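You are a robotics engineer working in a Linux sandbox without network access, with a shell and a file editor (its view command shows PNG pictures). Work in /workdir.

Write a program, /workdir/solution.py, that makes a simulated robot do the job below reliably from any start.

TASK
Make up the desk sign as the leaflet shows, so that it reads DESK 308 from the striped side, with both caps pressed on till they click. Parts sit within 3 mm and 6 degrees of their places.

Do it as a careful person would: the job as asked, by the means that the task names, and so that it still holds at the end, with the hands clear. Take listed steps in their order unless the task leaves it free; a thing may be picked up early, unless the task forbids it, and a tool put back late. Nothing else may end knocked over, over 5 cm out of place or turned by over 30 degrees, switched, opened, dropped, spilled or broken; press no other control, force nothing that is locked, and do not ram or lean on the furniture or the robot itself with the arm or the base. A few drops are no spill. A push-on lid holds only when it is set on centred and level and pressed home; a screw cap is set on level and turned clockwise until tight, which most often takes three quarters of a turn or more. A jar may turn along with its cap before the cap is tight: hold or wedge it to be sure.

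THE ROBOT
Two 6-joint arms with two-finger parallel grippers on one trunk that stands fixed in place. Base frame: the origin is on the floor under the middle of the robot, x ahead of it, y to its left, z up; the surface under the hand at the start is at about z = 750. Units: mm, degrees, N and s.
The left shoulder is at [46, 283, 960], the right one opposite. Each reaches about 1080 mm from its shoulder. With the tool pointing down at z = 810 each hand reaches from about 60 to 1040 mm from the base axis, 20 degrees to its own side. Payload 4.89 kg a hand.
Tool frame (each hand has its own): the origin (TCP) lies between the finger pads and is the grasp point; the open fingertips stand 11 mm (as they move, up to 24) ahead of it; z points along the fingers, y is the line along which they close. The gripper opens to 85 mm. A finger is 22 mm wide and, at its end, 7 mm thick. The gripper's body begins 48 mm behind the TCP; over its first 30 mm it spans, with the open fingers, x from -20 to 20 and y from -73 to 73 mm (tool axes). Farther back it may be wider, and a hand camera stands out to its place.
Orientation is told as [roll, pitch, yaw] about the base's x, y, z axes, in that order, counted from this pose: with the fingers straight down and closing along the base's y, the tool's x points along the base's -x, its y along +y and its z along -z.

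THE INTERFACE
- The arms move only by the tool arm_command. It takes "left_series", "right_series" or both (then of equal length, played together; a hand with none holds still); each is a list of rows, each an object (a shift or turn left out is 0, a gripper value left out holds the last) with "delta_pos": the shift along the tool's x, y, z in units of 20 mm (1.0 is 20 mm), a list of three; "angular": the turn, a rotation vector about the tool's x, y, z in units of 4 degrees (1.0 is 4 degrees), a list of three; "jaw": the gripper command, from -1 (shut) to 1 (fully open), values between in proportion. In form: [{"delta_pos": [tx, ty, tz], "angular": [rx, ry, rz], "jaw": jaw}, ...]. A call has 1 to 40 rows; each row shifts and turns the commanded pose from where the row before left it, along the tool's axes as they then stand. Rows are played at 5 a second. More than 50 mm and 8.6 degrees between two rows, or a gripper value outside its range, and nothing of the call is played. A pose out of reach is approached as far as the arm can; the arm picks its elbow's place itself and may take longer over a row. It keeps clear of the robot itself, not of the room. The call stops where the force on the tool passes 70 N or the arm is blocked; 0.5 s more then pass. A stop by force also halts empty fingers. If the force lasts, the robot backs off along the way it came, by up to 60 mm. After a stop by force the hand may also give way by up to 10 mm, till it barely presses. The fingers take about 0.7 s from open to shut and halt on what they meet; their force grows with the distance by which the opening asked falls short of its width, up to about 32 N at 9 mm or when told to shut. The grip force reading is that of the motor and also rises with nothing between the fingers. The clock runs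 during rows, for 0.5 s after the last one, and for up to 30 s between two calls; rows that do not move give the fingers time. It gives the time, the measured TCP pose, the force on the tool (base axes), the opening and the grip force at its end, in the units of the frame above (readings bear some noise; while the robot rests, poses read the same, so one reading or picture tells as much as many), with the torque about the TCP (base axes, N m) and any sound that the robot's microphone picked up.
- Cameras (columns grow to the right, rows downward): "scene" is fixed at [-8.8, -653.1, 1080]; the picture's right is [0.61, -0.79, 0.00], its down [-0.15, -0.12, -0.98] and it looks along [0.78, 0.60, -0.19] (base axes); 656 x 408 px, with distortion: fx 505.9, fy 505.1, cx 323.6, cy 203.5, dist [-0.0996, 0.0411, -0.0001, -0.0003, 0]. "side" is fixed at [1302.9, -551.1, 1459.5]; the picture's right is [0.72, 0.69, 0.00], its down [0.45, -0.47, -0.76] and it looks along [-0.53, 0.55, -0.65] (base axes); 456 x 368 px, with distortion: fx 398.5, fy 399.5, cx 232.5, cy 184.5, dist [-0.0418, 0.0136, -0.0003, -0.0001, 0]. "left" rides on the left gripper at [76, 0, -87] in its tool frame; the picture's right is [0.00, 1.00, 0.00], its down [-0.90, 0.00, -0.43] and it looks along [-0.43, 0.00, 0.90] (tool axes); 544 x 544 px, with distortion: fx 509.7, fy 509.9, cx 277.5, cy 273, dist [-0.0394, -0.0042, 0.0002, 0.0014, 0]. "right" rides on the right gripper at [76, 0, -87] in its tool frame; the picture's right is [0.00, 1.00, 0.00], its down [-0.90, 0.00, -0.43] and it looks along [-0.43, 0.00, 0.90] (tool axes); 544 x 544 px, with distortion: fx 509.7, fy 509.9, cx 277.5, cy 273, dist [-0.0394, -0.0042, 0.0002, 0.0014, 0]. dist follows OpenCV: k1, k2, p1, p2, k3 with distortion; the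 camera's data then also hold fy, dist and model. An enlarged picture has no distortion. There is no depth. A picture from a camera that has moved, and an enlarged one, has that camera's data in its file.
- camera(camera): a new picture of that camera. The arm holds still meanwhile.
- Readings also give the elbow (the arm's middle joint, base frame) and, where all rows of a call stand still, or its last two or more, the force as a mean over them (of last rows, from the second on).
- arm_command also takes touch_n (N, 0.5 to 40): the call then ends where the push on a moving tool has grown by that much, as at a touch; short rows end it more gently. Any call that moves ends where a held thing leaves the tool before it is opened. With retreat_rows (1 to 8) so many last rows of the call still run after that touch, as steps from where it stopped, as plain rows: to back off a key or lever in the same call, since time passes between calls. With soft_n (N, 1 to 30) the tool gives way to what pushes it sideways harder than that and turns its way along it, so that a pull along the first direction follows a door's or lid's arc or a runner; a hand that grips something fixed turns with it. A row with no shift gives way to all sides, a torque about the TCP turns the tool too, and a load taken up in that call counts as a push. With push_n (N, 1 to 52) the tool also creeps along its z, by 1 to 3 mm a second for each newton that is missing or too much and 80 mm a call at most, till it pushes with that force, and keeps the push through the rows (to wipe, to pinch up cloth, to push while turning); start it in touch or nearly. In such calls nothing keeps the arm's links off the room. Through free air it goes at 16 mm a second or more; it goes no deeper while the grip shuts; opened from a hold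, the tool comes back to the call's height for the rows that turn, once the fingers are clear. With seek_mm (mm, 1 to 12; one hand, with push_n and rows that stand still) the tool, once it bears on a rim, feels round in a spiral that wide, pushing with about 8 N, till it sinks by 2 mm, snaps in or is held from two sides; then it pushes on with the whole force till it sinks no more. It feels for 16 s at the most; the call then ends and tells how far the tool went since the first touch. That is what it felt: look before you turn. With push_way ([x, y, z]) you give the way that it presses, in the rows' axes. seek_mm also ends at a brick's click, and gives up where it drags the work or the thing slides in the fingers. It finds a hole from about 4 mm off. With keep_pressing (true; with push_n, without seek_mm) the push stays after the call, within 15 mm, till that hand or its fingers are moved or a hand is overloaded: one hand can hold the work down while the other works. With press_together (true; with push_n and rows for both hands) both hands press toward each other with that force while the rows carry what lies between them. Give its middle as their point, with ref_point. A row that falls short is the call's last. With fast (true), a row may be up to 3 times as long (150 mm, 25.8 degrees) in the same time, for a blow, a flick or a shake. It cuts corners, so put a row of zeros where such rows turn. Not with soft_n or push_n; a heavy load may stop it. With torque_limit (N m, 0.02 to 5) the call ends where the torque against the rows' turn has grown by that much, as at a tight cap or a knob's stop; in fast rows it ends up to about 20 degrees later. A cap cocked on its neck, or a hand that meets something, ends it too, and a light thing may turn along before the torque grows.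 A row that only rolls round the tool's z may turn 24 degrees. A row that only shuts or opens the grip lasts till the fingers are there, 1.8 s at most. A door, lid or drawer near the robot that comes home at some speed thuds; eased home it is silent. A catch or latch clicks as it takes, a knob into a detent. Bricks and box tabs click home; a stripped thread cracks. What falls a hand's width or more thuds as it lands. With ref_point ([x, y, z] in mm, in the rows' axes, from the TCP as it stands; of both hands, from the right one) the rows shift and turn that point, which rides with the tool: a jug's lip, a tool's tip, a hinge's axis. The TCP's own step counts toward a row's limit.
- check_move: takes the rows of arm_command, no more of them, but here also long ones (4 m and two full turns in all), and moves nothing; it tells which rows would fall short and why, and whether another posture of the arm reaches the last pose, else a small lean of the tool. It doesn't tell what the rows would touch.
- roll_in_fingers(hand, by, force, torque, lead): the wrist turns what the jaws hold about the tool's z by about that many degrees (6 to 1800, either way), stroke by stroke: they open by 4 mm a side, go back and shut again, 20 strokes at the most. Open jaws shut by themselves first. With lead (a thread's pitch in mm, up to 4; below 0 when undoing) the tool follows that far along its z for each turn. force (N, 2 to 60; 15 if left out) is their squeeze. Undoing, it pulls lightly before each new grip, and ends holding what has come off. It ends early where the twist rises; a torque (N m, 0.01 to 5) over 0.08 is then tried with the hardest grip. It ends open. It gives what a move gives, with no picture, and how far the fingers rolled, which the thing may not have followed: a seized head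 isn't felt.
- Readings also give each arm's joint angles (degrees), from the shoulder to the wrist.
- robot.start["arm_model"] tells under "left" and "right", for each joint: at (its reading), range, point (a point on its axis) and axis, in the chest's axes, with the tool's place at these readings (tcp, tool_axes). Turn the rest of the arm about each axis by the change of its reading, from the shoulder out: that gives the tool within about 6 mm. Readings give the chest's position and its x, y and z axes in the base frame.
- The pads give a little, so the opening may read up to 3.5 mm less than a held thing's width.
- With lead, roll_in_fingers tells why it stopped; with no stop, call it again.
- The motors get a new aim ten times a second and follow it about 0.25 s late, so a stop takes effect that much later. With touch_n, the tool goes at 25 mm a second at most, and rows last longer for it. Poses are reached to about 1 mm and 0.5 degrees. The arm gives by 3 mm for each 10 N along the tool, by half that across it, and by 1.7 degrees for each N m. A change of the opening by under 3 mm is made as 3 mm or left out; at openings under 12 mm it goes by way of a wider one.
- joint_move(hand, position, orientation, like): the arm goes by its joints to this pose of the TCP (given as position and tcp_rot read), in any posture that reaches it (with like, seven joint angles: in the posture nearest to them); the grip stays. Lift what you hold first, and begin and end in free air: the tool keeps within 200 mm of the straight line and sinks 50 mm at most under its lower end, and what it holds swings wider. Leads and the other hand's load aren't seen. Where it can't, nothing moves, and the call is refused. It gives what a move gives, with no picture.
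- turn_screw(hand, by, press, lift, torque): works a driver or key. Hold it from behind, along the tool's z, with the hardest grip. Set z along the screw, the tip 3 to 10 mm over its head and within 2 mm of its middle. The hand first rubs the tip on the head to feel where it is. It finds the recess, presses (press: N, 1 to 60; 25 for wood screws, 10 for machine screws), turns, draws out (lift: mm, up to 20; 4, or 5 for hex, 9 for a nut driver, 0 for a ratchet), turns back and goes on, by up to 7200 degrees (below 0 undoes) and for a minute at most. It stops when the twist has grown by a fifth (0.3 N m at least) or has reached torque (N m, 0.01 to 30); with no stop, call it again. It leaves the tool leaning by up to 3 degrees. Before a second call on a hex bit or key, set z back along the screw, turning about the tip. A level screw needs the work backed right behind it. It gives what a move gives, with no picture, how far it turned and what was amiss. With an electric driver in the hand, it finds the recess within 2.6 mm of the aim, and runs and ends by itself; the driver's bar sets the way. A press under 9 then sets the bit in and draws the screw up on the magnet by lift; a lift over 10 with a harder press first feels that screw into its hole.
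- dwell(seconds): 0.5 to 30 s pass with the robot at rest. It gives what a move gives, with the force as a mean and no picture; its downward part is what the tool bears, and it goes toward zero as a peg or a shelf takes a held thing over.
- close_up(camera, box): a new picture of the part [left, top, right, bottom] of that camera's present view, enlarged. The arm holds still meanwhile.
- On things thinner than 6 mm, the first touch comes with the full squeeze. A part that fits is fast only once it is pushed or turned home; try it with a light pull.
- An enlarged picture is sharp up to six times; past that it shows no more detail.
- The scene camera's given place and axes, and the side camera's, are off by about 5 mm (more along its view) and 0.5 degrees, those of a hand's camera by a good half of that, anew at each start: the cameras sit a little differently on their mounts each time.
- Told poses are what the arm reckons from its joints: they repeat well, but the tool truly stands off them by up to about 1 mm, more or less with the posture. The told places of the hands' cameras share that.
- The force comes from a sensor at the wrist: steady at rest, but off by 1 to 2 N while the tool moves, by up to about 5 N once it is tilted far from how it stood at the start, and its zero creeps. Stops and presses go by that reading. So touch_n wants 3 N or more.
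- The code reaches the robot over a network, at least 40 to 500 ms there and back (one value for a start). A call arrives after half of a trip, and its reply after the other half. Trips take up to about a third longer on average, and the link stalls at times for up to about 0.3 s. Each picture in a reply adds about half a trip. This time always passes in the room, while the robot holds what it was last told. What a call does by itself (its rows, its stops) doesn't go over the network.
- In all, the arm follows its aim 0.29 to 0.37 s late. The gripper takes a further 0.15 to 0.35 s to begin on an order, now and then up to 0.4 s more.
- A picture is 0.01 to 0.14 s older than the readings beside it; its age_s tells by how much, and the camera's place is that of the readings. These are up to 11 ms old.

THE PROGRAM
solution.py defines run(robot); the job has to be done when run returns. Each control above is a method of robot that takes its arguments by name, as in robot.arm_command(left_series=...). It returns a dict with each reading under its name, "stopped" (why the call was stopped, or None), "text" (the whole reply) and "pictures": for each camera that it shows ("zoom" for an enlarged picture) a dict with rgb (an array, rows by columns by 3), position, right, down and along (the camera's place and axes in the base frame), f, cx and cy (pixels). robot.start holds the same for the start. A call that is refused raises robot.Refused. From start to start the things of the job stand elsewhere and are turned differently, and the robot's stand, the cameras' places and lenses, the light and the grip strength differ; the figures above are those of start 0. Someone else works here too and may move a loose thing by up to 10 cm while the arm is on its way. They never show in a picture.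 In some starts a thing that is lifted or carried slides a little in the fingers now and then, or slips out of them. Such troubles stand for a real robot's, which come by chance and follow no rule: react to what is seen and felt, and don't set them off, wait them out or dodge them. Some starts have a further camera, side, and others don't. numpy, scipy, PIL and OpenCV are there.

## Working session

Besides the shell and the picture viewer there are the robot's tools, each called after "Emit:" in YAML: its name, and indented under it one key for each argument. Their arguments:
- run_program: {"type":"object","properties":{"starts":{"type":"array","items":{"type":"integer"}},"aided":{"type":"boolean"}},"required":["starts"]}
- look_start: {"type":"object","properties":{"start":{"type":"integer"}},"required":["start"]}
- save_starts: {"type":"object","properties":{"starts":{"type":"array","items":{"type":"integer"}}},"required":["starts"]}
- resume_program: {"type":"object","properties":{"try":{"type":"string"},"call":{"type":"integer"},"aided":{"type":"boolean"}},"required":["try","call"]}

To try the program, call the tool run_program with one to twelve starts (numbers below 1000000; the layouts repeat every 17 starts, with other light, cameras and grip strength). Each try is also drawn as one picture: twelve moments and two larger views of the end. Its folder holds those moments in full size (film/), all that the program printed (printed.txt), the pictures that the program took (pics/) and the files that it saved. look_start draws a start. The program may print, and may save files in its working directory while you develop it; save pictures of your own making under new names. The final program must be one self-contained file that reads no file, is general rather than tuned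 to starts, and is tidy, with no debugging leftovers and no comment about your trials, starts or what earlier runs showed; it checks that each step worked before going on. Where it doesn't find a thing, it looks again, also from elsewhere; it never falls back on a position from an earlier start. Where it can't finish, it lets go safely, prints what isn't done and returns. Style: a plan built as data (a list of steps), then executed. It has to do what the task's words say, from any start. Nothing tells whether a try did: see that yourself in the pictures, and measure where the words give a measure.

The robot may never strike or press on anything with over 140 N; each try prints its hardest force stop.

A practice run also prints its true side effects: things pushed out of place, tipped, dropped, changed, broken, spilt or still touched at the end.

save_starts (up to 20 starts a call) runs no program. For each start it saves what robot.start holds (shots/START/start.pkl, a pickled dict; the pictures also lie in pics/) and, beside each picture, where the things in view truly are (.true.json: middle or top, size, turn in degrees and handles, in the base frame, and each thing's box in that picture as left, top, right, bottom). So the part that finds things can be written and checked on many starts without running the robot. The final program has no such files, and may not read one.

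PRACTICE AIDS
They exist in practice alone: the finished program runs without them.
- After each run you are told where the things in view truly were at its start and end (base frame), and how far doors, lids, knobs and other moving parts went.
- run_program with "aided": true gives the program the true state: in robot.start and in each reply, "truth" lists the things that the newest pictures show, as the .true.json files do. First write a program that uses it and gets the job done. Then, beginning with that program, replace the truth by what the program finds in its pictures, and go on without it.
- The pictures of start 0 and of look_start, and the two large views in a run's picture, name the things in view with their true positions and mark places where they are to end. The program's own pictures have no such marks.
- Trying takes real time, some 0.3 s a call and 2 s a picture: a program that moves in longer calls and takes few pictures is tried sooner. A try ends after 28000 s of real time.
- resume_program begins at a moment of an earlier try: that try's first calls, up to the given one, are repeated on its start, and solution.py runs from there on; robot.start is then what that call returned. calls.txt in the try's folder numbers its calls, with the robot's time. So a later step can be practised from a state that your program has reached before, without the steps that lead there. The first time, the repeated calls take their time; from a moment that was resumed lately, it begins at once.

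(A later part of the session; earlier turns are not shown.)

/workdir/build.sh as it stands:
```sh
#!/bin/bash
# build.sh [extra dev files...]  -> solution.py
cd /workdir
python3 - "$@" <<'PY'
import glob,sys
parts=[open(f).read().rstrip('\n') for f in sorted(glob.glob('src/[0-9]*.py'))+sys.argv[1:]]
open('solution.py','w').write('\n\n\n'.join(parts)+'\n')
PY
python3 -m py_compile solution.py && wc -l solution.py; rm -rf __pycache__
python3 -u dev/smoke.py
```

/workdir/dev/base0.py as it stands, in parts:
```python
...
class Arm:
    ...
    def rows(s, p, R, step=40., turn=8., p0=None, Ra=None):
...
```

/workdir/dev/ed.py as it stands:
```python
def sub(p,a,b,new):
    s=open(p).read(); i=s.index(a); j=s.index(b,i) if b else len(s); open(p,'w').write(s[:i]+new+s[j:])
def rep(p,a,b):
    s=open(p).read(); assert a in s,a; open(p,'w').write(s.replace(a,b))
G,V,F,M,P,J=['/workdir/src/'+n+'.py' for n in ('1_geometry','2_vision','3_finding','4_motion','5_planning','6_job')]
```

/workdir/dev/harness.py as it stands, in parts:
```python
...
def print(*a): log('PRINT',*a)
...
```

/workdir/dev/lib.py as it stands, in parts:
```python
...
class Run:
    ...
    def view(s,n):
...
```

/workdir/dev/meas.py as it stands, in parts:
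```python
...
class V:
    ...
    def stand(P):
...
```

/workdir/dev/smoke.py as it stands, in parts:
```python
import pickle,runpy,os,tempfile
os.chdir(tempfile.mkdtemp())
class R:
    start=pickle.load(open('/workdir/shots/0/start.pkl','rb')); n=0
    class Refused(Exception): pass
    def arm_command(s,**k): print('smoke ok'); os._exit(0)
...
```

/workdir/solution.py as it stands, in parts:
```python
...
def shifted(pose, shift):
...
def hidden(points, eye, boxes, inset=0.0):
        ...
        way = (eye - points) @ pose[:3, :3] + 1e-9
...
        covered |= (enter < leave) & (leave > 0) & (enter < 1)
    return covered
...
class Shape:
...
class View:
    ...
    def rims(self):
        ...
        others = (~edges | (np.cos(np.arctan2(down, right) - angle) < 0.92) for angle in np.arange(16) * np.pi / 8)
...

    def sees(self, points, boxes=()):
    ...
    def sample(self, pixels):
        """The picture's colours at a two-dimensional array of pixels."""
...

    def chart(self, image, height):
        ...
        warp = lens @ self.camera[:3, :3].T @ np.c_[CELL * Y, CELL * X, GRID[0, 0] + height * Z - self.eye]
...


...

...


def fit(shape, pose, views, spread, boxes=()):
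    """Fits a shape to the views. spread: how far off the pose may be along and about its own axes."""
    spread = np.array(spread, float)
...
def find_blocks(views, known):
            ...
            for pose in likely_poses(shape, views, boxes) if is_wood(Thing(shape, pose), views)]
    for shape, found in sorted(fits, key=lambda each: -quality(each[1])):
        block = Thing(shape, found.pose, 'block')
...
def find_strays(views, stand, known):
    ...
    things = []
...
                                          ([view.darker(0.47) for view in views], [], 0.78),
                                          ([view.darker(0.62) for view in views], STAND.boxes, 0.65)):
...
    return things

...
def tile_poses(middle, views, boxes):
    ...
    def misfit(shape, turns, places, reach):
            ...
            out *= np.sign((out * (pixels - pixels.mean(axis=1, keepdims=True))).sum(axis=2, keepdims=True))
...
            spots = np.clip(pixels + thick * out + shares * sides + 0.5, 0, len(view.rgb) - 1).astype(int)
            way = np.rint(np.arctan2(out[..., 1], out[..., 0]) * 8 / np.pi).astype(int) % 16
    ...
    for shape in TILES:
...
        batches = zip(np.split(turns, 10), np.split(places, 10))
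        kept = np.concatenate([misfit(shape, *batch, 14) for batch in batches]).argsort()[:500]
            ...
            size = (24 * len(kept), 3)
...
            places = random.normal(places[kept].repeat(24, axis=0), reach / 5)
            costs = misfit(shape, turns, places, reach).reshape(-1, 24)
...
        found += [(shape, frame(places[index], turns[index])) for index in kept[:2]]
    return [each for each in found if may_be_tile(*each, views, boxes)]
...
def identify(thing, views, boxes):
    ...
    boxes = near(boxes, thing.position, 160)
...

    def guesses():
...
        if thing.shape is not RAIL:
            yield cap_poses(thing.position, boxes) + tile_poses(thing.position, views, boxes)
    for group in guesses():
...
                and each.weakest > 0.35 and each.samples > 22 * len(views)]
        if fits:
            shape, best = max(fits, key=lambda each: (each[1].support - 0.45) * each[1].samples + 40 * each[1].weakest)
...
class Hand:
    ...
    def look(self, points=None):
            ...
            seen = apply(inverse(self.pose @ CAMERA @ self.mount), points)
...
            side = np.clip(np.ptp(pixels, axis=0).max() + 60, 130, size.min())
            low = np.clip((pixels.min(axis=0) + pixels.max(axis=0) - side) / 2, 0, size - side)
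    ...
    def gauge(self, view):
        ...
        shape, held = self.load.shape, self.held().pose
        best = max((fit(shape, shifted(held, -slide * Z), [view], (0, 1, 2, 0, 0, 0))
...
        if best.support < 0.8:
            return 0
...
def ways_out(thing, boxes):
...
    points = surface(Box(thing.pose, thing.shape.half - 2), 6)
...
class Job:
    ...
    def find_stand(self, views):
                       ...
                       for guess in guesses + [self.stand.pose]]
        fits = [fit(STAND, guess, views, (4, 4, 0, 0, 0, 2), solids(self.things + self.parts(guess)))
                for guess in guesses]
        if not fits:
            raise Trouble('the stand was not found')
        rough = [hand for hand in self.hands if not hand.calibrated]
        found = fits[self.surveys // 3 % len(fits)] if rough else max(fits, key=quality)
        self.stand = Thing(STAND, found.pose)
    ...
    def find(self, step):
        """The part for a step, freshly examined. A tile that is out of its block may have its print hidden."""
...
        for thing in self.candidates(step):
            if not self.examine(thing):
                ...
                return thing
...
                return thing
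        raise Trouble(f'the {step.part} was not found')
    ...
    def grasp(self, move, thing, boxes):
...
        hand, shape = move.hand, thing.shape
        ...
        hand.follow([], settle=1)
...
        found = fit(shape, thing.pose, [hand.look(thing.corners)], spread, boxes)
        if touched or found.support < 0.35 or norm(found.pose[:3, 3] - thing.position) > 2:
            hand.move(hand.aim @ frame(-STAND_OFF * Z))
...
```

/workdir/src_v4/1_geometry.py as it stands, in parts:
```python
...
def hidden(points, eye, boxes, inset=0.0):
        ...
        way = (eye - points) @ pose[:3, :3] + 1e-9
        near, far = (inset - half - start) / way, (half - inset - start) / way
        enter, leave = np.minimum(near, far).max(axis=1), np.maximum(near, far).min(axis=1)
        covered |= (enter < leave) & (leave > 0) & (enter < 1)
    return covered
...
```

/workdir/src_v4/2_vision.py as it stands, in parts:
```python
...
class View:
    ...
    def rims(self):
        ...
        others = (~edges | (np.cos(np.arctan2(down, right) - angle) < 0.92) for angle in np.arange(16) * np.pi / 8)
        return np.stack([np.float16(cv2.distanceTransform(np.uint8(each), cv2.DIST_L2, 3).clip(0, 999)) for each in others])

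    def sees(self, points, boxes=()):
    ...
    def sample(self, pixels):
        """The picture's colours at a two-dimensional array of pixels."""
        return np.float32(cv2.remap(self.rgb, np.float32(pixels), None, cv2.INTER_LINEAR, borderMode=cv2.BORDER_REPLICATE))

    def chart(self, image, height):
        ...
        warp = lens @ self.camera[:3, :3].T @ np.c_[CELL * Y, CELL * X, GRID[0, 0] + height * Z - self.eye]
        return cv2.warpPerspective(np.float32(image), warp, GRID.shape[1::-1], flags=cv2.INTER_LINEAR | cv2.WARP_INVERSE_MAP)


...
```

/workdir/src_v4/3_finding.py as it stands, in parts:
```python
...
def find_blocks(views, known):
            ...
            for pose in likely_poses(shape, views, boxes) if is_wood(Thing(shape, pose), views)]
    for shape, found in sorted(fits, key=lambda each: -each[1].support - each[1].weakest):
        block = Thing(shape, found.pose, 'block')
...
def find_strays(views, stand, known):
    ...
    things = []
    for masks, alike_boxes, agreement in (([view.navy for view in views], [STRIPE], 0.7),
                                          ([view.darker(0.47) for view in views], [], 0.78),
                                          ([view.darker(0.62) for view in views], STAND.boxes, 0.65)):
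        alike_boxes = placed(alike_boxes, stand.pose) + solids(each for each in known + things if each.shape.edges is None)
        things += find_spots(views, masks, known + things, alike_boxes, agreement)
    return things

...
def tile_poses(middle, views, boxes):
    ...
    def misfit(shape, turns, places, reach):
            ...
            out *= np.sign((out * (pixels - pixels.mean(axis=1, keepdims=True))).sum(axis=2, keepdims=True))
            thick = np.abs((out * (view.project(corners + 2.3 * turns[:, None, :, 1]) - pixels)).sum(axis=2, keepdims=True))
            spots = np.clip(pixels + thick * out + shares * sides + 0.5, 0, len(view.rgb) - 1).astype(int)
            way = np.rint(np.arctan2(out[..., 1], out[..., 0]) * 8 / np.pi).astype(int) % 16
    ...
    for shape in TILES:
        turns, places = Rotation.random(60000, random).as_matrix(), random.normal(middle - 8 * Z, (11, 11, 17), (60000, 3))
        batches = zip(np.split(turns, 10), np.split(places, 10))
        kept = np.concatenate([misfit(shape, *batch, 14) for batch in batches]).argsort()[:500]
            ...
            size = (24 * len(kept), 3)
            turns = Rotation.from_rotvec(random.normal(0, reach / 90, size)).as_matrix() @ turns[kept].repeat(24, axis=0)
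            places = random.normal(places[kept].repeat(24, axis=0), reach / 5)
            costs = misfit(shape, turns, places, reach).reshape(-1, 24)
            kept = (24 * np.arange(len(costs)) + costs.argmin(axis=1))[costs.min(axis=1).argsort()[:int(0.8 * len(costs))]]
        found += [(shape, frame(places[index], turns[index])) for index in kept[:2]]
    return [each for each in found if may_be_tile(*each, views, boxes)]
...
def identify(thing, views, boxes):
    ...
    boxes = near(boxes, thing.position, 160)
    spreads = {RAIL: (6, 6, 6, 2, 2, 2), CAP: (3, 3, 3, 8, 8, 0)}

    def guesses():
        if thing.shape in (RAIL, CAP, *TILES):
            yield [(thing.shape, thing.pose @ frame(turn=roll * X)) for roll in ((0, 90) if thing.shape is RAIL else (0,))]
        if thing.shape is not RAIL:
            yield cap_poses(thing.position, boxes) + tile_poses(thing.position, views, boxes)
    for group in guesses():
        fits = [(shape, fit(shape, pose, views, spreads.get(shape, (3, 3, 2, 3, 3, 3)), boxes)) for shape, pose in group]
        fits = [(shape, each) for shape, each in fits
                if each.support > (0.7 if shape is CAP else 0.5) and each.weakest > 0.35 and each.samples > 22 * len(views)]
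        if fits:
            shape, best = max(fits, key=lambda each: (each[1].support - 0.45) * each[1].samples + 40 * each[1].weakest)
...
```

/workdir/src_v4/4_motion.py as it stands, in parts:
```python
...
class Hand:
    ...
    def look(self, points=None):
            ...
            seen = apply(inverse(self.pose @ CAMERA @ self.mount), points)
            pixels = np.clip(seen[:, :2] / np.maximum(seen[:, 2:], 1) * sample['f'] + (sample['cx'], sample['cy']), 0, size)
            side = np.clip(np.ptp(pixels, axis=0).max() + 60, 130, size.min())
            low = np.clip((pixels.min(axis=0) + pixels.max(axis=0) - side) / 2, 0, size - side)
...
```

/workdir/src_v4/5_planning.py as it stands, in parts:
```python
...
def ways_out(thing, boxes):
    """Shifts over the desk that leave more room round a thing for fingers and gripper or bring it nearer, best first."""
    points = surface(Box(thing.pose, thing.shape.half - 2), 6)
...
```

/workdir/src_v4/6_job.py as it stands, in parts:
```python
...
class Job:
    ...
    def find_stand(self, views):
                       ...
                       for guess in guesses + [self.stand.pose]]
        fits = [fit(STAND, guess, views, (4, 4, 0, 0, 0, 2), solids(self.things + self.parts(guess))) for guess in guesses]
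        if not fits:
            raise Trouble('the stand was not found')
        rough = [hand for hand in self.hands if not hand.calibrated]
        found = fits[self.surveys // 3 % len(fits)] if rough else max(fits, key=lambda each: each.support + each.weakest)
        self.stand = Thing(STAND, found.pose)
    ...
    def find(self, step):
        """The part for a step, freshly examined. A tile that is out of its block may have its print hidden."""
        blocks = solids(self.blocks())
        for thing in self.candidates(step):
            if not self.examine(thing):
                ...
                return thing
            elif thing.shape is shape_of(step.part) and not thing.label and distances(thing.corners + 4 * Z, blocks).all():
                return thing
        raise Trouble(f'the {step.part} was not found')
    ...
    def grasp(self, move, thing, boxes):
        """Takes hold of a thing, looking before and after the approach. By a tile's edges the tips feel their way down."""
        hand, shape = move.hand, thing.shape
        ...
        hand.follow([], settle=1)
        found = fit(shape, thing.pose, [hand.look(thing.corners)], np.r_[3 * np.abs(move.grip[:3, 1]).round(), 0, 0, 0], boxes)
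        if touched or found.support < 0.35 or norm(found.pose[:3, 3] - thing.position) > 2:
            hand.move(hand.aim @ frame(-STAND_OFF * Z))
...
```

```bash
cd /workdir && diff -r src src_v4 && cd dev && python3 - <<'E'
from ed import *
rep(V,"""        return np.stack([np.float16(cv2.distanceTransform(np.uint8(each), cv2.DIST_L2, 3).clip(0, 999)) for each in others])
""","""        gaps = (cv2.distanceTransform(np.uint8(each), cv2.DIST_L2, 3) for each in others)
        return np.stack([np.float16(gap.clip(0, 999)) for gap in gaps])
""")
rep(V,"""        return np.float32(cv2.remap(self.rgb, np.float32(pixels), None, cv2.INTER_LINEAR, borderMode=cv2.BORDER_REPLICATE))
""","""        colours = cv2.remap(self.rgb, np.float32(pixels), None, cv2.INTER_LINEAR, borderMode=cv2.BORDER_REPLICATE)
        return np.float32(colours)
""")
rep(V,"""        return cv2.warpPerspective(np.float32(image), warp, GRID.shape[1::-1], flags=cv2.INTER_LINEAR | cv2.WARP_INVERSE_MAP)
""","""        flags = cv2.INTER_LINEAR | cv2.WARP_INVERSE_MAP
        return cv2.warpPerspective(np.float32(image), warp, GRID.shape[1::-1], flags=flags)
""")
rep(F,"""    for masks, alike_boxes, agreement in (([view.navy for view in views], [STRIPE], 0.7),
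                                          ([view.darker(0.47) for view in views], [], 0.78),
                                          ([view.darker(0.62) for view in views], STAND.boxes, 0.65)):
        alike_boxes = placed(alike_boxes, stand.pose) + solids(each for each in known + things if each.shape.edges is None)
        things += find_spots(views, masks, known + things, alike_boxes, agreement)
""","""    for masks, stand_boxes, agreement in (([view.navy for view in views], [STRIPE], 0.7),
                                          ([view.darker(0.47) for view in views], [], 0.78),
                                          ([view.darker(0.62) for view in views], STAND.boxes, 0.65)):
        dark_parts = solids(each for each in known + things if each.shape.edges is None)
        things += find_spots(views, masks, known + things, placed(stand_boxes, stand.pose) + dark_parts, agreement)
""")
rep(F,"""            thick = np.abs((out * (view.project(corners + 2.3 * turns[:, None, :, 1]) - pixels)).sum(axis=2, keepdims=True))
""","""            behind = view.project(corners + 2.3 * turns[:, None, :, 1])
            thick = np.abs((out * (behind - pixels)).sum(axis=2, keepdims=True))
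""")
rep(F,"""        turns, places = Rotation.random(60000, random).as_matrix(), random.normal(middle - 8 * Z, (11, 11, 17), (60000, 3))
""","""        turns = Rotation.random(60000, random).as_matrix()
        places = random.normal(middle - 8 * Z, (11, 11, 17), (len(turns), 3))
""")
rep(F,"""            turns = Rotation.from_rotvec(random.normal(0, reach / 90, size)).as_matrix() @ turns[kept].repeat(24, axis=0)
""","""            jitter = Rotation.from_rotvec(random.normal(0, reach / 90, size)).as_matrix()
            turns = jitter @ turns[kept].repeat(24, axis=0)
""")
rep(F,"""            kept = (24 * np.arange(len(costs)) + costs.argmin(axis=1))[costs.min(axis=1).argsort()[:int(0.8 * len(costs))]]
""","""            winners = 24 * np.arange(len(costs)) + costs.argmin(axis=1)
            kept = winners[costs.min(axis=1).argsort()[:int(0.8 * len(costs))]]
""")
rep(F,"""    spreads = {RAIL: (6, 6, 6, 2, 2, 2), CAP: (3, 3, 3, 8, 8, 0)}
""","""    spreads = {RAIL: (6, 6, 6, 2, 2, 2), CAP: (3, 3, 3, 8, 8, 0), **dict.fromkeys(TILES, (3, 3, 2, 3, 3, 3))}
""")
rep(F,"""        if thing.shape in (RAIL, CAP, *TILES):
            yield [(thing.shape, thing.pose @ frame(turn=roll * X)) for roll in ((0, 90) if thing.shape is RAIL else (0,))]
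""","""        if thing.shape in spreads:
            rolls = (0, 90) if thing.shape is RAIL else (0,)
            yield [(thing.shape, thing.pose @ frame(turn=roll * X)) for roll in rolls]
""")
rep(F,"""        fits = [(shape, fit(shape, pose, views, spreads.get(shape, (3, 3, 2, 3, 3, 3)), boxes)) for shape, pose in group]
        fits = [(shape, each) for shape, each in fits
                if each.support > (0.7 if shape is CAP else 0.5) and each.weakest > 0.35 and each.samples > 22 * len(views)]
""","""        fits = [(shape, fit(shape, pose, views, spreads[shape], boxes)) for shape, pose in group]
        fits = [(shape, each) for shape, each in fits if each.support > (0.7 if shape is CAP else 0.5)
                and each.weakest > 0.35 and each.samples > 22 * len(views)]
""")
rep(M,"""            pixels = np.clip(seen[:, :2] / np.maximum(seen[:, 2:], 1) * sample['f'] + (sample['cx'], sample['cy']), 0, size)
""","""            flat = seen[:, :2] / np.maximum(seen[:, 2:], 1)
            pixels = np.clip(flat * sample['f'] + (sample['cx'], sample['cy']), 0, size)
""")
rep(M,"""        best = max((fit(shape, shifted(held, -slide * Z), [view], (0, 1, 2, 0, 0, 0))
                    for slide in np.arange(0, min(40, 2 * shape.half[2]), 3)), key=lambda each: each.support + each.weakest)
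""","""        best = max((fit(shape, shifted(held, -slide * Z), [view], (0, 1, 2, 0, 0, 0))
                    for slide in np.arange(0, min(40, 2 * shape.half[2]), 3)), key=quality)
""")
rep(V,"""def fit(shape, pose, views, spread, boxes=()):
""","""def quality(found):
    return found.support + found.weakest


def fit(shape, pose, views, spread, boxes=()):
""")
rep(F,"key=lambda each: -each[1].support - each[1].weakest)","key=lambda each: -quality(each[1]))")
rep(P,'"""Shifts over the desk that leave more room round a thing for fingers and gripper or bring it nearer, best first."""','"""Shifts over the desk that leave more room for the gripper round a thing or bring it nearer, best first."""')
rep(J,"""        fits = [fit(STAND, guess, views, (4, 4, 0, 0, 0, 2), solids(self.things + self.parts(guess))) for guess in guesses]
""","""        fits = [fit(STAND, guess, views, (4, 4, 0, 0, 0, 2), solids(self.things + self.parts(guess)))
                for guess in guesses]
""")
rep(J,"max(fits, key=lambda each: each.support + each.weakest)","max(fits, key=quality)")
rep(J,"""            elif thing.shape is shape_of(step.part) and not thing.label and distances(thing.corners + 4 * Z, blocks).all():
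""","""            elif thing.shape is shape and not thing.label and distances(thing.corners + 4 * Z, blocks).all():
""")
rep(J,"""        blocks = solids(self.blocks())
        for thing in self.candidates(step):""","""        shape, blocks = shape_of(step.part), solids(self.blocks())
        for thing in self.candidates(step):""")
rep(J,'''"""Takes hold of a thing, looking before and after the approach. By a tile's edges the tips feel their way down."""''','''"""Takes hold of a thing, looking before and after the approach. At a tile's edges it feels its way down."""''')
rep(J,"""        found = fit(shape, thing.pose, [hand.look(thing.corners)], np.r_[3 * np.abs(move.grip[:3, 1]).round(), 0, 0, 0], boxes)
""","""        spread = np.r_[3 * np.abs(move.grip[:3, 1]).round(), 0, 0, 0]
        found = fit(shape, thing.pose, [hand.look(thing.corners)], spread, boxes)
""")
rep(G,"""        near, far = (inset - half - start) / way, (half - inset - start) / way
        enter, leave = np.minimum(near, far).max(axis=1), np.maximum(near, far).min(axis=1)
""","""        low, high = (inset - half - start) / way, (half - inset - start) / way
        enter, leave = np.minimum(low, high).max(axis=1), np.maximum(low, high).min(axis=1)
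""")
E
cd /workdir && ./build.sh && awk 'length>120 {print FILENAME":"FNR": "length}' solution.py; grep -n -i -E "truth|open\(['\"]|pickle|debug|start [0-9]|run [0-9]" solution.py; grep -n "print(" solution.py; rm -rf src_v5; cp -r src src_v5; md5sum solution.py
```

```text
1849 solution.py
smoke ok
572:def raised_print(views):
1492:        before, self.things = self.things, find_leaflet(raised_print(views))
1827:                print(f'{step.name}: {trouble}')
1843:                print(f'clearing away: {trouble}')
1849:    print('Not done: ' + ', '.join(step.name for step in job.undone()) if job.undone() else 'The sign is made up.')
a2972441babef4e5148f220009d4d0db  solution.py
```

Emit:
run_program:
  starts: [103,104,105,106,107,108,109,110,111,112,113,114]
  aided: false

```text
start 103: the program ran to its end; ended at 699 s after 335 calls; force stops 0; side effects: none; picture: runs/031_start103/film.png
truly, at the start (base frame, mm): sign stand middle [527.0, -291.0, 795.0], turned -68.0 degrees; word tile middle [891.0, -411.0, 784.0], turned -104.0 degrees; number three tile middle [873.0, -484.0, 784.0], turned -104.0 degrees; number zero tile middle [630.0, 113.0, 784.0], turned -116.0 degrees; number eight tile middle [678.0, 212.0, 784.0], turned -116.0 degrees; top rail middle [795.0, 7.0, 757.0], turned -120.0 degrees; post cap middle [777.0, -195.0, 758.0], turned 0.0 degrees; post cap middle [843.0, -198.0, 758.0], turned 122.0 degrees; number five tile middle [654.0, 163.0, 784.0], turned -116.0 degrees; slotted block middle [654.0, 163.0, 759.0], turned -116.0 degrees; slotted block middle [891.0, -411.0, 759.0], turned -104.0 degrees; number six tile middle [909.0, -338.0, 784.0], turned -104.0 degrees; desk sign leaflet middle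 [1057.0, 138.0, 883.0], turned -87.0 degrees
truly, at the end (base frame, mm): sign stand middle [527.0, -291.0, 795.0], turned -68.0 degrees; word tile middle [505.0, -237.0, 794.0], turned -68.0 degrees; number three tile middle [528.0, -295.0, 794.0], turned -68.0 degrees; number zero tile middle [543.0, -330.0, 794.0], turned -68.0 degrees; number eight tile middle [558.0, -367.0, 794.0], turned -67.0 degrees; top rail middle [527.0, -291.0, 825.0], turned 112.0 degrees; post cap middle [485.0, -189.0, 840.0], turned 22.0 degrees; post cap middle [569.0, -392.0, 840.0], turned 113.0 degrees
the right cap pressed on: the cap did not come between the fingers
The sign is made up.

start 104: the program ran to its end; ended at 974 s after 417 calls; force stops 0; side effects: none; picture: runs/031_start104/film.png
truly, at the start (base frame, mm): sign stand middle [780.0, -68.0, 795.0], turned 46.0 degrees; word tile middle [910.0, -317.0, 784.0], turned -75.0 degrees; number three tile middle [929.0, -389.0, 784.0], turned -75.0 degrees; number zero tile middle [820.0, 181.0, 784.0], turned -105.0 degrees; number eight tile middle [849.0, 287.0, 784.0], turned -105.0 degrees; top rail middle [944.0, -42.0, 757.0], turned -92.0 degrees; post cap middle [783.0, -315.0, 758.0], turned 81.0 degrees; post cap middle [1097.0, -205.0, 758.0], turned -174.0 degrees; number five tile middle [835.0, 234.0, 784.0], turned -105.0 degrees; slotted block middle [835.0, 234.0, 759.0], turned -105.0 degrees; number six tile middle [890.0, -244.0, 784.0], turned -75.0 degrees; slotted block middle [910.0, -317.0, 759.0], turned -75.0 degrees
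truly, at the end (base frame, mm): sign stand middle [780.0, -68.0, 795.0], turned 46.0 degrees; word tile middle [740.0, -110.0, 794.0], turned 46.0 degrees; number three tile middle [784.0, -65.0, 794.0], turned 46.0 degrees; number zero tile middle [811.0, -37.0, 794.0], turned 46.0 degrees; number eight tile middle [837.0, -9.0, 794.0], turned 46.0 degrees; top rail middle [780.0, -68.0, 825.0], turned -134.0 degrees; post cap middle [857.0, 11.0, 840.0], turned 95.0 degrees; post cap middle [704.0, -147.0, 840.0], turned -158.0 degrees
the top rail on the posts: the rail slipped out of the fingers
the left cap pressed on: the cap did not come between the fingers
The sign is made up.

start 105: the program ran to its end; ended at 685 s after 311 calls; force stops 0; side effects: none; picture: runs/031_start105/film.png
truly, at the start (base frame, mm): sign stand middle [844.0, -119.0, 795.0], turned -71.0 degrees; word tile middle [709.0, -394.0, 784.0], turned -92.0 degrees; number three tile middle [706.0, -468.0, 784.0], turned -92.0 degrees; number zero tile middle [830.0, 152.0, 784.0], turned -58.0 degrees; number eight tile middle [771.0, 245.0, 784.0], turned -58.0 degrees; top rail middle [646.0, -25.0, 757.0], turned -122.0 degrees; post cap middle [887.0, -282.0, 758.0], turned -146.0 degrees; post cap middle [547.0, -195.0, 758.0], turned -132.0 degrees; slotted block middle [709.0, -394.0, 759.0], turned -92.0 degrees; number six tile middle [712.0, -319.0, 784.0], turned -92.0 degrees; number five tile middle [800.0, 199.0, 784.0], turned -58.0 degrees; slotted block middle [800.0, 199.0, 759.0], turned -58.0 degrees
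truly, at the end (base frame, mm): sign stand middle [844.0, -119.0, 795.0], turned -71.0 degrees; word tile middle [825.0, -63.0, 794.0], turned -71.0 degrees; number three tile middle [845.0, -123.0, 794.0], turned -71.0 degrees; number zero tile middle [858.0, -160.0, 794.0], turned -71.0 degrees; number eight tile middle [870.0, -197.0, 794.0], turned -71.0 degrees; top rail middle [844.0, -119.0, 825.0], turned 109.0 degrees; post cap middle [809.0, -14.0, 840.0], turned -157.0 degrees; post cap middle [879.0, -223.0, 840.0], turned -113.0 degrees
The sign is made up.

start 106: the program ran to its end; ended at 620 s after 332 calls; force stops 0; side effects: none; picture: runs/031_start106/film.png
truly, at the start (base frame, mm): sign stand middle [891.0, 24.0, 795.0], turned 110.0 degrees; word tile middle [932.0, -282.0, 784.0], turned -107.0 degrees; number three tile middle [910.0, -353.0, 784.0], turned -107.0 degrees; number zero tile middle [893.0, 223.0, 784.0], turned -77.0 degrees; number eight tile middle [869.0, 330.0, 784.0], turned -77.0 degrees; top rail middle [688.0, 16.0, 757.0], turned -111.0 degrees; post cap middle [800.0, -341.0, 758.0], turned -28.0 degrees; post cap middle [728.0, -132.0, 758.0], turned 118.0 degrees; number five tile middle [881.0, 276.0, 784.0], turned -77.0 degrees; slotted block middle [881.0, 276.0, 759.0], turned -77.0 degrees
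truly, at the end (base frame, mm): sign stand middle [891.0, 24.0, 795.0], turned 110.0 degrees; word tile middle [911.0, -31.0, 794.0], turned 110.0 degrees; number three tile middle [889.0, 28.0, 794.0], turned 110.0 degrees; number zero tile middle [876.0, 64.0, 794.0], turned 110.0 degrees; number eight tile middle [863.0, 101.0, 794.0], turned 110.0 degrees; top rail middle [891.0, 24.0, 825.0], turned -70.0 degrees; post cap middle [854.0, 127.0, 840.0], turned -8.0 degrees; post cap middle [929.0, -79.0, 840.0], turned 138.0 degrees
The sign is made up.

start 107: the program ran to its end; ended at 694 s after 297 calls; force stops 0; side effects: none; picture: runs/031_start107/film.png
truly, at the start (base frame, mm): sign stand middle [846.0, 34.0, 795.0], turned -1.0 degrees; word tile middle [854.0, -263.0, 784.0], turned -74.0 degrees; number three tile middle [875.0, -335.0, 784.0], turned -74.0 degrees; number zero tile middle [708.0, 206.0, 784.0], turned -122.0 degrees; number eight tile middle [766.0, 300.0, 784.0], turned -122.0 degrees; top rail middle [769.0, -57.0, 757.0], turned 2.0 degrees; post cap middle [942.0, -179.0, 758.0], turned 71.0 degrees; post cap middle [776.0, -295.0, 758.0], turned 74.0 degrees; number five tile middle [737.0, 253.0, 784.0], turned -122.0 degrees; number six tile middle [833.0, -191.0, 784.0], turned -74.0 degrees; slotted block middle [737.0, 253.0, 759.0], turned -122.0 degrees; slotted block middle [854.0, -263.0, 759.0], turned -74.0 degrees
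truly, at the end (base frame, mm): sign stand middle [846.0, 34.0, 795.0], turned -1.0 degrees; word tile middle [787.0, 35.0, 794.0], turned -1.0 degrees; number three tile middle [850.0, 34.0, 794.0], turned -1.0 degrees; number zero tile middle [890.0, 33.0, 794.0], turned -1.0 degrees; number eight tile middle [928.0, 32.0, 794.0], turned -1.0 degrees; top rail middle [846.0, 34.0, 825.0], turned -1.0 degrees; post cap middle [736.0, 36.0, 840.0], turned 100.0 degrees; post cap middle [956.0, 31.0, 840.0], turned 103.0 degrees
The sign is made up.

start 108: the program ran to its end; ended at 567 s after 297 calls; force stops 0; side effects: none; picture: runs/031_start108/film.png
truly, at the start (base frame, mm): sign stand middle [651.0, 33.0, 795.0], turned 120.0 degrees; word tile middle [806.0, -273.0, 784.0], turned -75.0 degrees; number three tile middle [825.0, -345.0, 784.0], turned -75.0 degrees; number zero tile middle [880.0, 147.0, 784.0], turned -103.0 degrees; number eight tile middle [904.0, 254.0, 784.0], turned -103.0 degrees; top rail middle [810.0, 302.0, 757.0], turned -96.0 degrees; post cap middle [687.0, -337.0, 758.0], turned 82.0 degrees; post cap middle [662.0, -170.0, 758.0], turned -131.0 degrees; number six tile middle [787.0, -200.0, 784.0], turned -75.0 degrees; slotted block middle [806.0, -273.0, 759.0], turned -75.0 degrees; number five tile middle [892.0, 201.0, 784.0], turned -103.0 degrees; slotted block middle [892.0, 201.0, 759.0], turned -103.0 degrees
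truly, at the end (base frame, mm): sign stand middle [651.0, 33.0, 795.0], turned 120.0 degrees; word tile middle [680.0, -18.0, 794.0], turned 120.0 degrees; number three tile middle [649.0, 36.0, 794.0], turned 120.0 degrees; number zero tile middle [629.0, 70.0, 794.0], turned 120.0 degrees; number eight tile middle [610.0, 104.0, 794.0], turned 120.0 degrees; top rail middle [651.0, 32.0, 825.0], turned 120.0 degrees; post cap middle [596.0, 128.0, 840.0], turned 112.0 degrees; post cap middle [706.0, -63.0, 840.0], turned -131.0 degrees
The sign is made up.

start 109: the program ran to its end; ended at 1101 s after 447 calls; force stops 0; side effects: none; picture: runs/031_start109/film.png
truly, at the start (base frame, mm): sign stand middle [885.0, -78.0, 795.0], turned -168.0 degrees; word tile middle [869.0, -293.0, 784.0], turned -68.0 degrees; number three tile middle [896.0, -363.0, 784.0], turned -68.0 degrees; number zero tile middle [793.0, 260.0, 784.0], turned -122.0 degrees; number eight tile middle [851.0, 354.0, 784.0], turned -122.0 degrees; top rail middle [582.0, -18.0, 757.0], turned 102.0 degrees; post cap middle [713.0, -285.0, 758.0], turned -15.0 degrees; post cap middle [704.0, 61.0, 758.0], turned -28.0 degrees; number six tile middle [841.0, -223.0, 784.0], turned -68.0 degrees; slotted block middle [869.0, -293.0, 759.0], turned -68.0 degrees; number five tile middle [822.0, 307.0, 784.0], turned -122.0 degrees; slotted block middle [822.0, 307.0, 759.0], turned -122.0 degrees
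truly, at the end (base frame, mm): sign stand middle [885.0, -78.0, 795.0], turned -168.0 degrees; word tile middle [942.0, -65.0, 794.0], turned -168.0 degrees; number three tile middle [881.0, -79.0, 794.0], turned -168.0 degrees; number zero tile middle [843.0, -87.0, 794.0], turned -168.0 degrees; number eight tile middle [805.0, -95.0, 794.0], turned -168.0 degrees; top rail middle [885.0, -78.0, 825.0], turned 12.0 degrees; post cap middle [777.0, -100.0, 840.0], turned 172.0 degrees; post cap middle [993.0, -55.0, 840.0], turned -47.0 degrees
the right cap pressed on: the cap slipped out of the fingers
The sign is made up.

start 110: the program ran to its end; ended at 663 s after 308 calls; force stops 0; side effects: none; picture: runs/031_start110/film.png
truly, at the start (base frame, mm): sign stand middle [816.0, -11.0, 795.0], turned -140.0 degrees; word tile middle [902.0, -271.0, 784.0], turned -93.0 degrees; number three tile middle [898.0, -345.0, 784.0], turned -93.0 degrees; number zero tile middle [894.0, 227.0, 784.0], turned -73.0 degrees; number eight tile middle [863.0, 333.0, 784.0], turned -73.0 degrees; top rail middle [768.0, 332.0, 757.0], turned 76.0 degrees; post cap middle [789.0, -410.0, 758.0], turned -170.0 degrees; post cap middle [839.0, -350.0, 758.0], turned 0.0 degrees; number five tile middle [878.0, 280.0, 784.0], turned -73.0 degrees; slotted block middle [878.0, 280.0, 759.0], turned -73.0 degrees
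truly, at the end (base frame, mm): sign stand middle [816.0, -11.0, 795.0], turned -140.0 degrees; word tile middle [860.0, 26.0, 794.0], turned -140.0 degrees; number three tile middle [812.0, -14.0, 794.0], turned -140.0 degrees; number zero tile middle [782.0, -38.0, 794.0], turned -140.0 degrees; number eight tile middle [753.0, -64.0, 794.0], turned -140.0 degrees; top rail middle [816.0, -11.0, 825.0], turned 40.0 degrees; post cap middle [731.0, -82.0, 840.0], turned -160.0 degrees; post cap middle [900.0, 60.0, 840.0], turned 40.0 degrees
The sign is made up.

start 111: the program ran to its end; ended at 545 s after 290 calls; force stops 0; side effects: none; picture: runs/031_start111/film.png
truly, at the start (base frame, mm): sign stand middle [850.0, -61.0, 795.0], turned -171.0 degrees; word tile middle [851.0, -251.0, 784.0], turned -99.0 degrees; number three tile middle [839.0, -325.0, 784.0], turned -99.0 degrees; number zero tile middle [804.0, 253.0, 784.0], turned -103.0 degrees; number eight tile middle [829.0, 360.0, 784.0], turned -103.0 degrees; top rail middle [646.0, 69.0, 757.0], turned 7.0 degrees; post cap middle [960.0, -222.0, 758.0], turned -144.0 degrees; post cap middle [678.0, -267.0, 758.0], turned 7.0 degrees; slotted block middle [851.0, -251.0, 759.0], turned -99.0 degrees; number six tile middle [862.0, -177.0, 784.0], turned -99.0 degrees; number five tile middle [816.0, 306.0, 784.0], turned -103.0 degrees; slotted block middle [816.0, 306.0, 759.0], turned -103.0 degrees
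truly, at the end (base frame, mm): sign stand middle [850.0, -61.0, 795.0], turned -171.0 degrees; word tile middle [908.0, -52.0, 794.0], turned -171.0 degrees; number three tile middle [845.0, -61.0, 794.0], turned -171.0 degrees; number zero tile middle [807.0, -67.0, 794.0], turned -171.0 degrees; number eight tile middle [768.0, -73.0, 794.0], turned -171.0 degrees; top rail middle [850.0, -60.0, 825.0], turned 9.0 degrees; post cap middle [959.0, -44.0, 840.0], turned -136.0 degrees; post cap middle [741.0, -77.0, 840.0], turned 16.0 degrees
The sign is made up.

start 112: the program ran to its end; ended at 772 s after 373 calls; force stops 0; side effects: none; picture: runs/031_start112/film.png
truly, at the start (base frame, mm): sign stand middle [709.0, 87.0, 795.0], turned 95.0 degrees; word tile middle [939.0, -255.0, 784.0], turned -51.0 degrees; number three tile middle [986.0, -313.0, 784.0], turned -51.0 degrees; number zero tile middle [915.0, 278.0, 784.0], turned -113.0 degrees; number eight tile middle [958.0, 379.0, 784.0], turned -113.0 degrees; top rail middle [795.0, 278.0, 757.0], turned -86.0 degrees; post cap middle [827.0, -105.0, 758.0], turned 162.0 degrees; post cap middle [726.0, -145.0, 758.0], turned -53.0 degrees; number six tile middle [892.0, -196.0, 784.0], turned -51.0 degrees; slotted block middle [939.0, -255.0, 759.0], turned -51.0 degrees; number five tile middle [936.0, 328.0, 784.0], turned -113.0 degrees; slotted block middle [936.0, 328.0, 759.0], turned -113.0 degrees
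truly, at the end (base frame, mm): sign stand middle [709.0, 86.0, 795.0], turned 95.0 degrees; word tile middle [715.0, 29.0, 794.0], turned 95.0 degrees; number three tile middle [709.0, 90.0, 794.0], turned 96.0 degrees; number zero tile middle [705.0, 129.0, 794.0], turned 95.0 degrees; number eight tile middle [702.0, 168.0, 794.0], turned 95.0 degrees; top rail middle [709.0, 86.0, 825.0], turned -85.0 degrees; post cap middle [699.0, 196.0, 840.0], turned -163.0 degrees; post cap middle [719.0, -23.0, 840.0], turned -48.0 degrees
the right cap pressed on: the cap is not where it was
the right cap pressed on: the cap is not where it was
The sign is made up.

start 113: the program ran to its end; ended at 543 s after 283 calls; force stops 0; side effects: none; picture: runs/031_start113/film.png
truly, at the start (base frame, mm): sign stand middle [696.0, 112.0, 795.0], turned -106.0 degrees; word tile middle [862.0, -269.0, 784.0], turned -57.0 degrees; number three tile middle [903.0, -332.0, 784.0], turned -57.0 degrees; number zero tile middle [835.0, 157.0, 784.0], turned -103.0 degrees; number eight tile middle [859.0, 264.0, 784.0], turned -103.0 degrees; top rail middle [654.0, -179.0, 757.0], turned 136.0 degrees; post cap middle [750.0, -340.0, 758.0], turned 137.0 degrees; post cap middle [792.0, -424.0, 758.0], turned 97.0 degrees; number five tile middle [847.0, 211.0, 784.0], turned -103.0 degrees; slotted block middle [847.0, 211.0, 759.0], turned -103.0 degrees
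truly, at the end (base frame, mm): sign stand middle [696.0, 112.0, 795.0], turned -106.0 degrees; word tile middle [713.0, 168.0, 794.0], turned -106.0 degrees; number three tile middle [695.0, 108.0, 794.0], turned -106.0 degrees; number zero tile middle [684.0, 71.0, 794.0], turned -106.0 degrees; number eight tile middle [673.0, 34.0, 794.0], turned -107.0 degrees; top rail middle [696.0, 112.0, 825.0], turned -106.0 degrees; post cap middle [727.0, 218.0, 840.0], turned -179.0 degrees; post cap middle [665.0, 7.0, 840.0], turned 112.0 degrees
The sign is made up.

start 114: the program ran to its end; ended at 747 s after 298 calls; force stops 0; side effects: none; picture: runs/031_start114/film.png
truly, at the start (base frame, mm): sign stand middle [837.0, 37.0, 795.0], turned -179.0 degrees; word tile middle [827.0, -223.0, 784.0], turned -109.0 degrees; number three tile middle [803.0, -294.0, 784.0], turned -109.0 degrees; number zero tile middle [814.0, 309.0, 784.0], turned -114.0 degrees; number eight tile middle [858.0, 410.0, 784.0], turned -114.0 degrees; top rail middle [667.0, 88.0, 757.0], turned 92.0 degrees; post cap middle [1019.0, -133.0, 758.0], turned 84.0 degrees; post cap middle [729.0, -146.0, 758.0], turned -52.0 degrees; number five tile middle [836.0, 359.0, 784.0], turned -114.0 degrees; slotted block middle [827.0, -223.0, 759.0], turned -109.0 degrees; number six tile middle [851.0, -152.0, 784.0], turned -109.0 degrees; slotted block middle [836.0, 359.0, 759.0], turned -114.0 degrees
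truly, at the end (base frame, mm): sign stand middle [837.0, 37.0, 795.0], turned -179.0 degrees; word tile middle [895.0, 38.0, 794.0], turned -179.0 degrees; number three tile middle [832.0, 37.0, 794.0], turned -179.0 degrees; number zero tile middle [793.0, 37.0, 794.0], turned -179.0 degrees; number eight tile middle [755.0, 36.0, 794.0], turned -179.0 degrees; top rail middle [837.0, 38.0, 825.0], turned -179.0 degrees; post cap middle [947.0, 38.0, 840.0], turned 87.0 degrees; post cap middle [727.0, 36.0, 840.0], turned -59.0 degrees
The sign is made up.
```

```bash
cd /workdir && ls runs/031_start109 runs/031_start109/film; cat runs/031_start109/printed.txt; grep -n -i -E "heard|snap|click|thud" runs/031_start109/calls.txt | cut -c1-200 | head; head -c 600 runs/031_start109/calls.txt
```

```text
runs/031_start109:
calls.txt
film
film.png
pics
printed.txt
solution.py

runs/031_start109/film:
00_0s.png
01_38s.png
02_66s.png
03_137s.png
04_195s.png
05_273s.png
06_339s.png
07_476s.png
08_656s.png
09_866s.png
10_965s.png
11_1101s.png
the right cap pressed on: the cap slipped out of the fingers
The sign is made up.
1 3.2 s arm_command
2 5.8 s arm_command
3 6.2 s close_up
4 9.1 s arm_command
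5 9.4 s close_up
6 11.8 s arm_command
7 12.1 s close_up
8 14.5 s arm_command
9 14.8 s close_up
10 17.6 s arm_command
11 17.9 s close_up
12 20.3 s arm_command
13 20.6 s close_up
14 23.0 s arm_command
15 23.3 s close_up
16 27.3 s arm_command
17 31.8 s arm_command
18 32.2 s close_up
19 35.1 s arm_command
20 35.5 s close_up
21 37.8 s arm_command
22 38.2 s close_up
23 40.5 s arm_command
24 40.9 s close_up
25 43.8 s arm_command
26 44.1 s close_up
27 46.5 s arm_command
28 46.8 s close_up
29 49.2 s arm_command
30 49.5 s close
```

View /workdir/runs/031_start109/film.png

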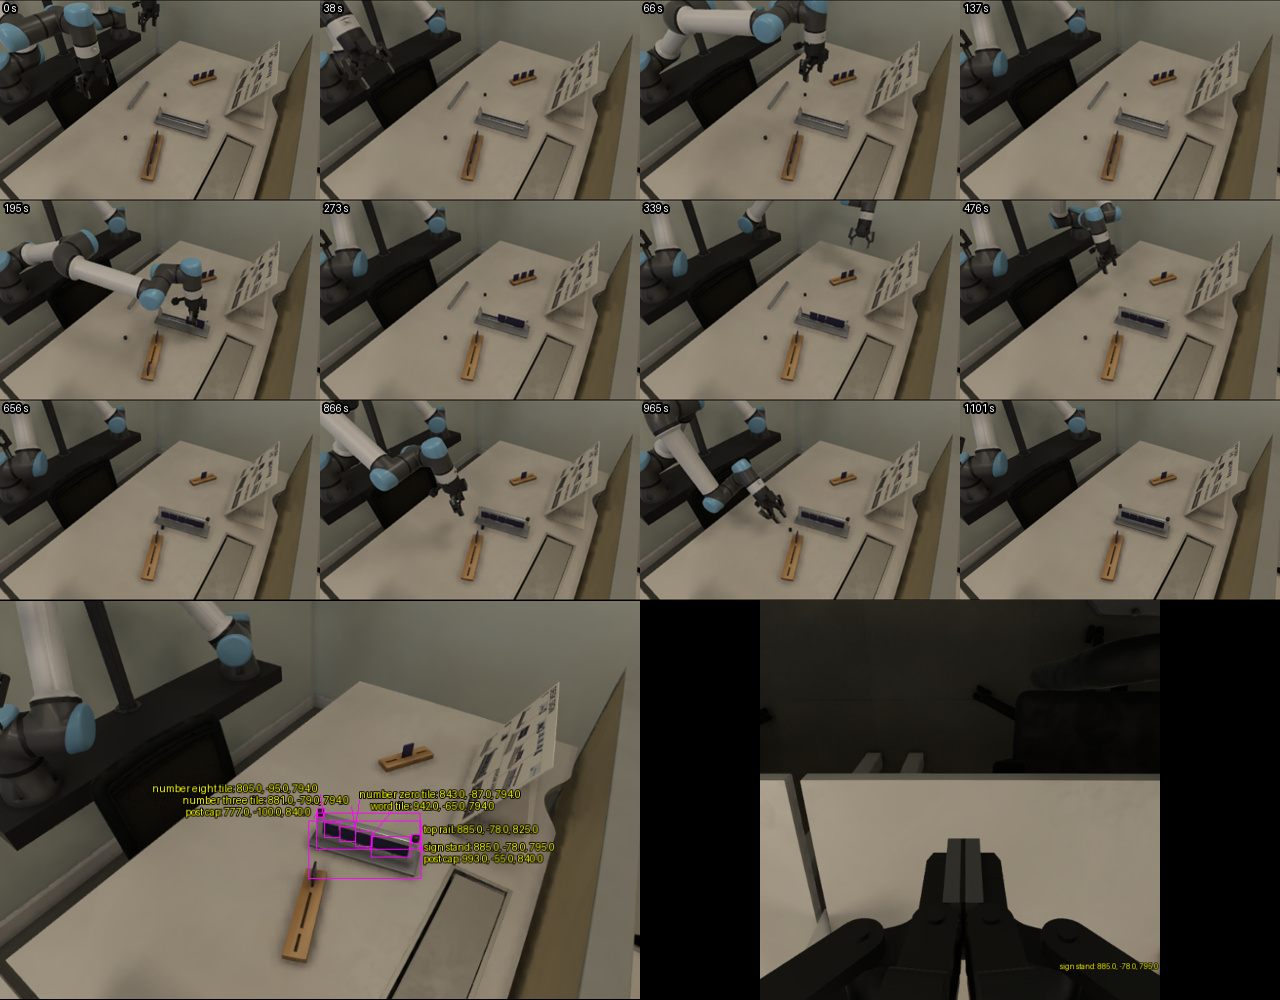

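```bash
cd /workdir && cat > dev/verify.py <<'E'
import sys, numpy as np
seats=[(-58.2,0,-1),(4.6,0,-1),(43.4,0,-1),(82.2,0,-1),(0,0,30),(110,0,45),(110,0,45)]
for line in sys.stdin:
    if not line.strip(): continue
    n,rest=line.split(':'); rows=[list(map(float,r.split())) for r in rest.split(';')]
    s=rows[0]; a=np.radians(s[3]); R=np.array([[np.cos(a),np.sin(a),0],[-np.sin(a),np.cos(a),0],[0,0,1]])
    d=[];t=[]
    for i,(r,seat) in enumerate(zip(rows[1:],seats)):
        p=R@(np.array(r[:3])-s[:3])
        if i>4: p[0]=abs(p[0])
        d.append(np.linalg.norm(p-seat))
        if i<4: t.append(abs((r[3]-s[3]+180)%360-180))
        if i==4: t.append(abs((r[3]-s[3]+90)%180-90))
    print(n,'worst mm %.1f  deg %.0f'%(max(d),max(t)),np.round(d,1))
E
python3 dev/verify.py <<'E'
103:527 -291 795 -68;505 -237 794 -68;528 -295 794 -68;543 -330 794 -68;558 -367 794 -67;527 -291 825 112;485 -189 840;569 -392 840
104:780 -68 795 46;740 -110 794 46;784 -65 794 46;811 -37 794 46;837 -9 794 46;780 -68 825 -134;857 11 840;704 -147 840
105:844 -119 795 -71;825 -63 794 -71;845 -123 794 -71;858 -160 794 -71;870 -197 794 -71;844 -119 825 109;809 -14 840;879 -223 840
106:891 24 795 110;911 -31 794 110;889 28 794 110;876 64 794 110;863 101 794 110;891 24 825 -70;854 127 840;929 -79 840
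107:846 34 795 -1;787 35 794 -1;850 34 794 -1;890 33 794 -1;928 32 794 -1;846 34 825 -1;736 36 840;956 31 840
108:651 33 795 120;680 -18 794 120;649 36 794 120;629 70 794 120;610 104 794 120;651 32 825 120;596 128 840;706 -63 840
109:885 -78 795 -168;942 -65 794 -168;881 -79 794 -168;843 -87 794 -168;805 -95 794 -168;885 -78 825 12;777 -100 840;993 -55 840
110:816 -11 795 -140;860 26 794 -140;812 -14 794 -140;782 -38 794 -140;753 -64 794 -140;816 -11 825 40;731 -82 840;900 60 840
111:850 -61 795 -171;908 -52 794 -171;845 -61 794 -171;807 -67 794 -171;768 -73 794 -171;850 -60 825 9;959 -44 840;741 -77 840
112:709 86 795 95;715 29 794 95;709 90 794 96;705 129 794 95;702 168 794 95;709 86 825 -85;699 196 840;719 -23 840
113:696 112 795 -106;713 168 794 -106;695 108 794 -106;684 71 794 -106;673 34 794 -107;696 112 825 -106;727 218 840;665 7 840
114:837 37 795 -179;895 38 794 -179;832 37 794 -179;793 37 794 -179;755 36 794 -179;837 38 825 -179;947 38 840;727 36 840
E
```

```text
103 worst mm 1.3  deg 1 [0.2 0.8 1.3 0.3 0.  0.8 1.3]
104 worst mm 0.9  deg 0 [0.4 0.9 0.9 0.2 0.  0.6 0.4]
105 worst mm 1.3  deg 0 [1.  0.6 0.1 0.8 0.  1.3 0.8]
106 worst mm 0.8  deg 0 [0.3 0.5 0.8 0.3 0.  0.7 0.5]
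107 worst mm 1.1  deg 0 [0.8 0.6 0.7 0.6 0.  0.1 1.1]
108 worst mm 1.0  deg 0 [0.6 1.  0.7 0.2 1.  0.3 0.7]
109 worst mm 1.0  deg 0 [0.9 0.5 0.5 0.4 0.  1.  0.4]
110 worst mm 1.2  deg 0 [0.7 0.5 1.2 0.2 0.  0.8 0.4]
111 worst mm 1.3  deg 0 [0.5 0.9 0.8 1.2 1.  0.4 1.3]
112 worst mm 1.3  deg 1 [1.3 0.7 0.3 0.2 0.  0.6 0.7]
113 worst mm 1.1  deg 1 [1.  0.5 0.7 1.1 0.  0.7 1. ]
114 worst mm 1.0  deg 0 [0.2 0.4 1.  0.5 1.  0.9 0.9]
```

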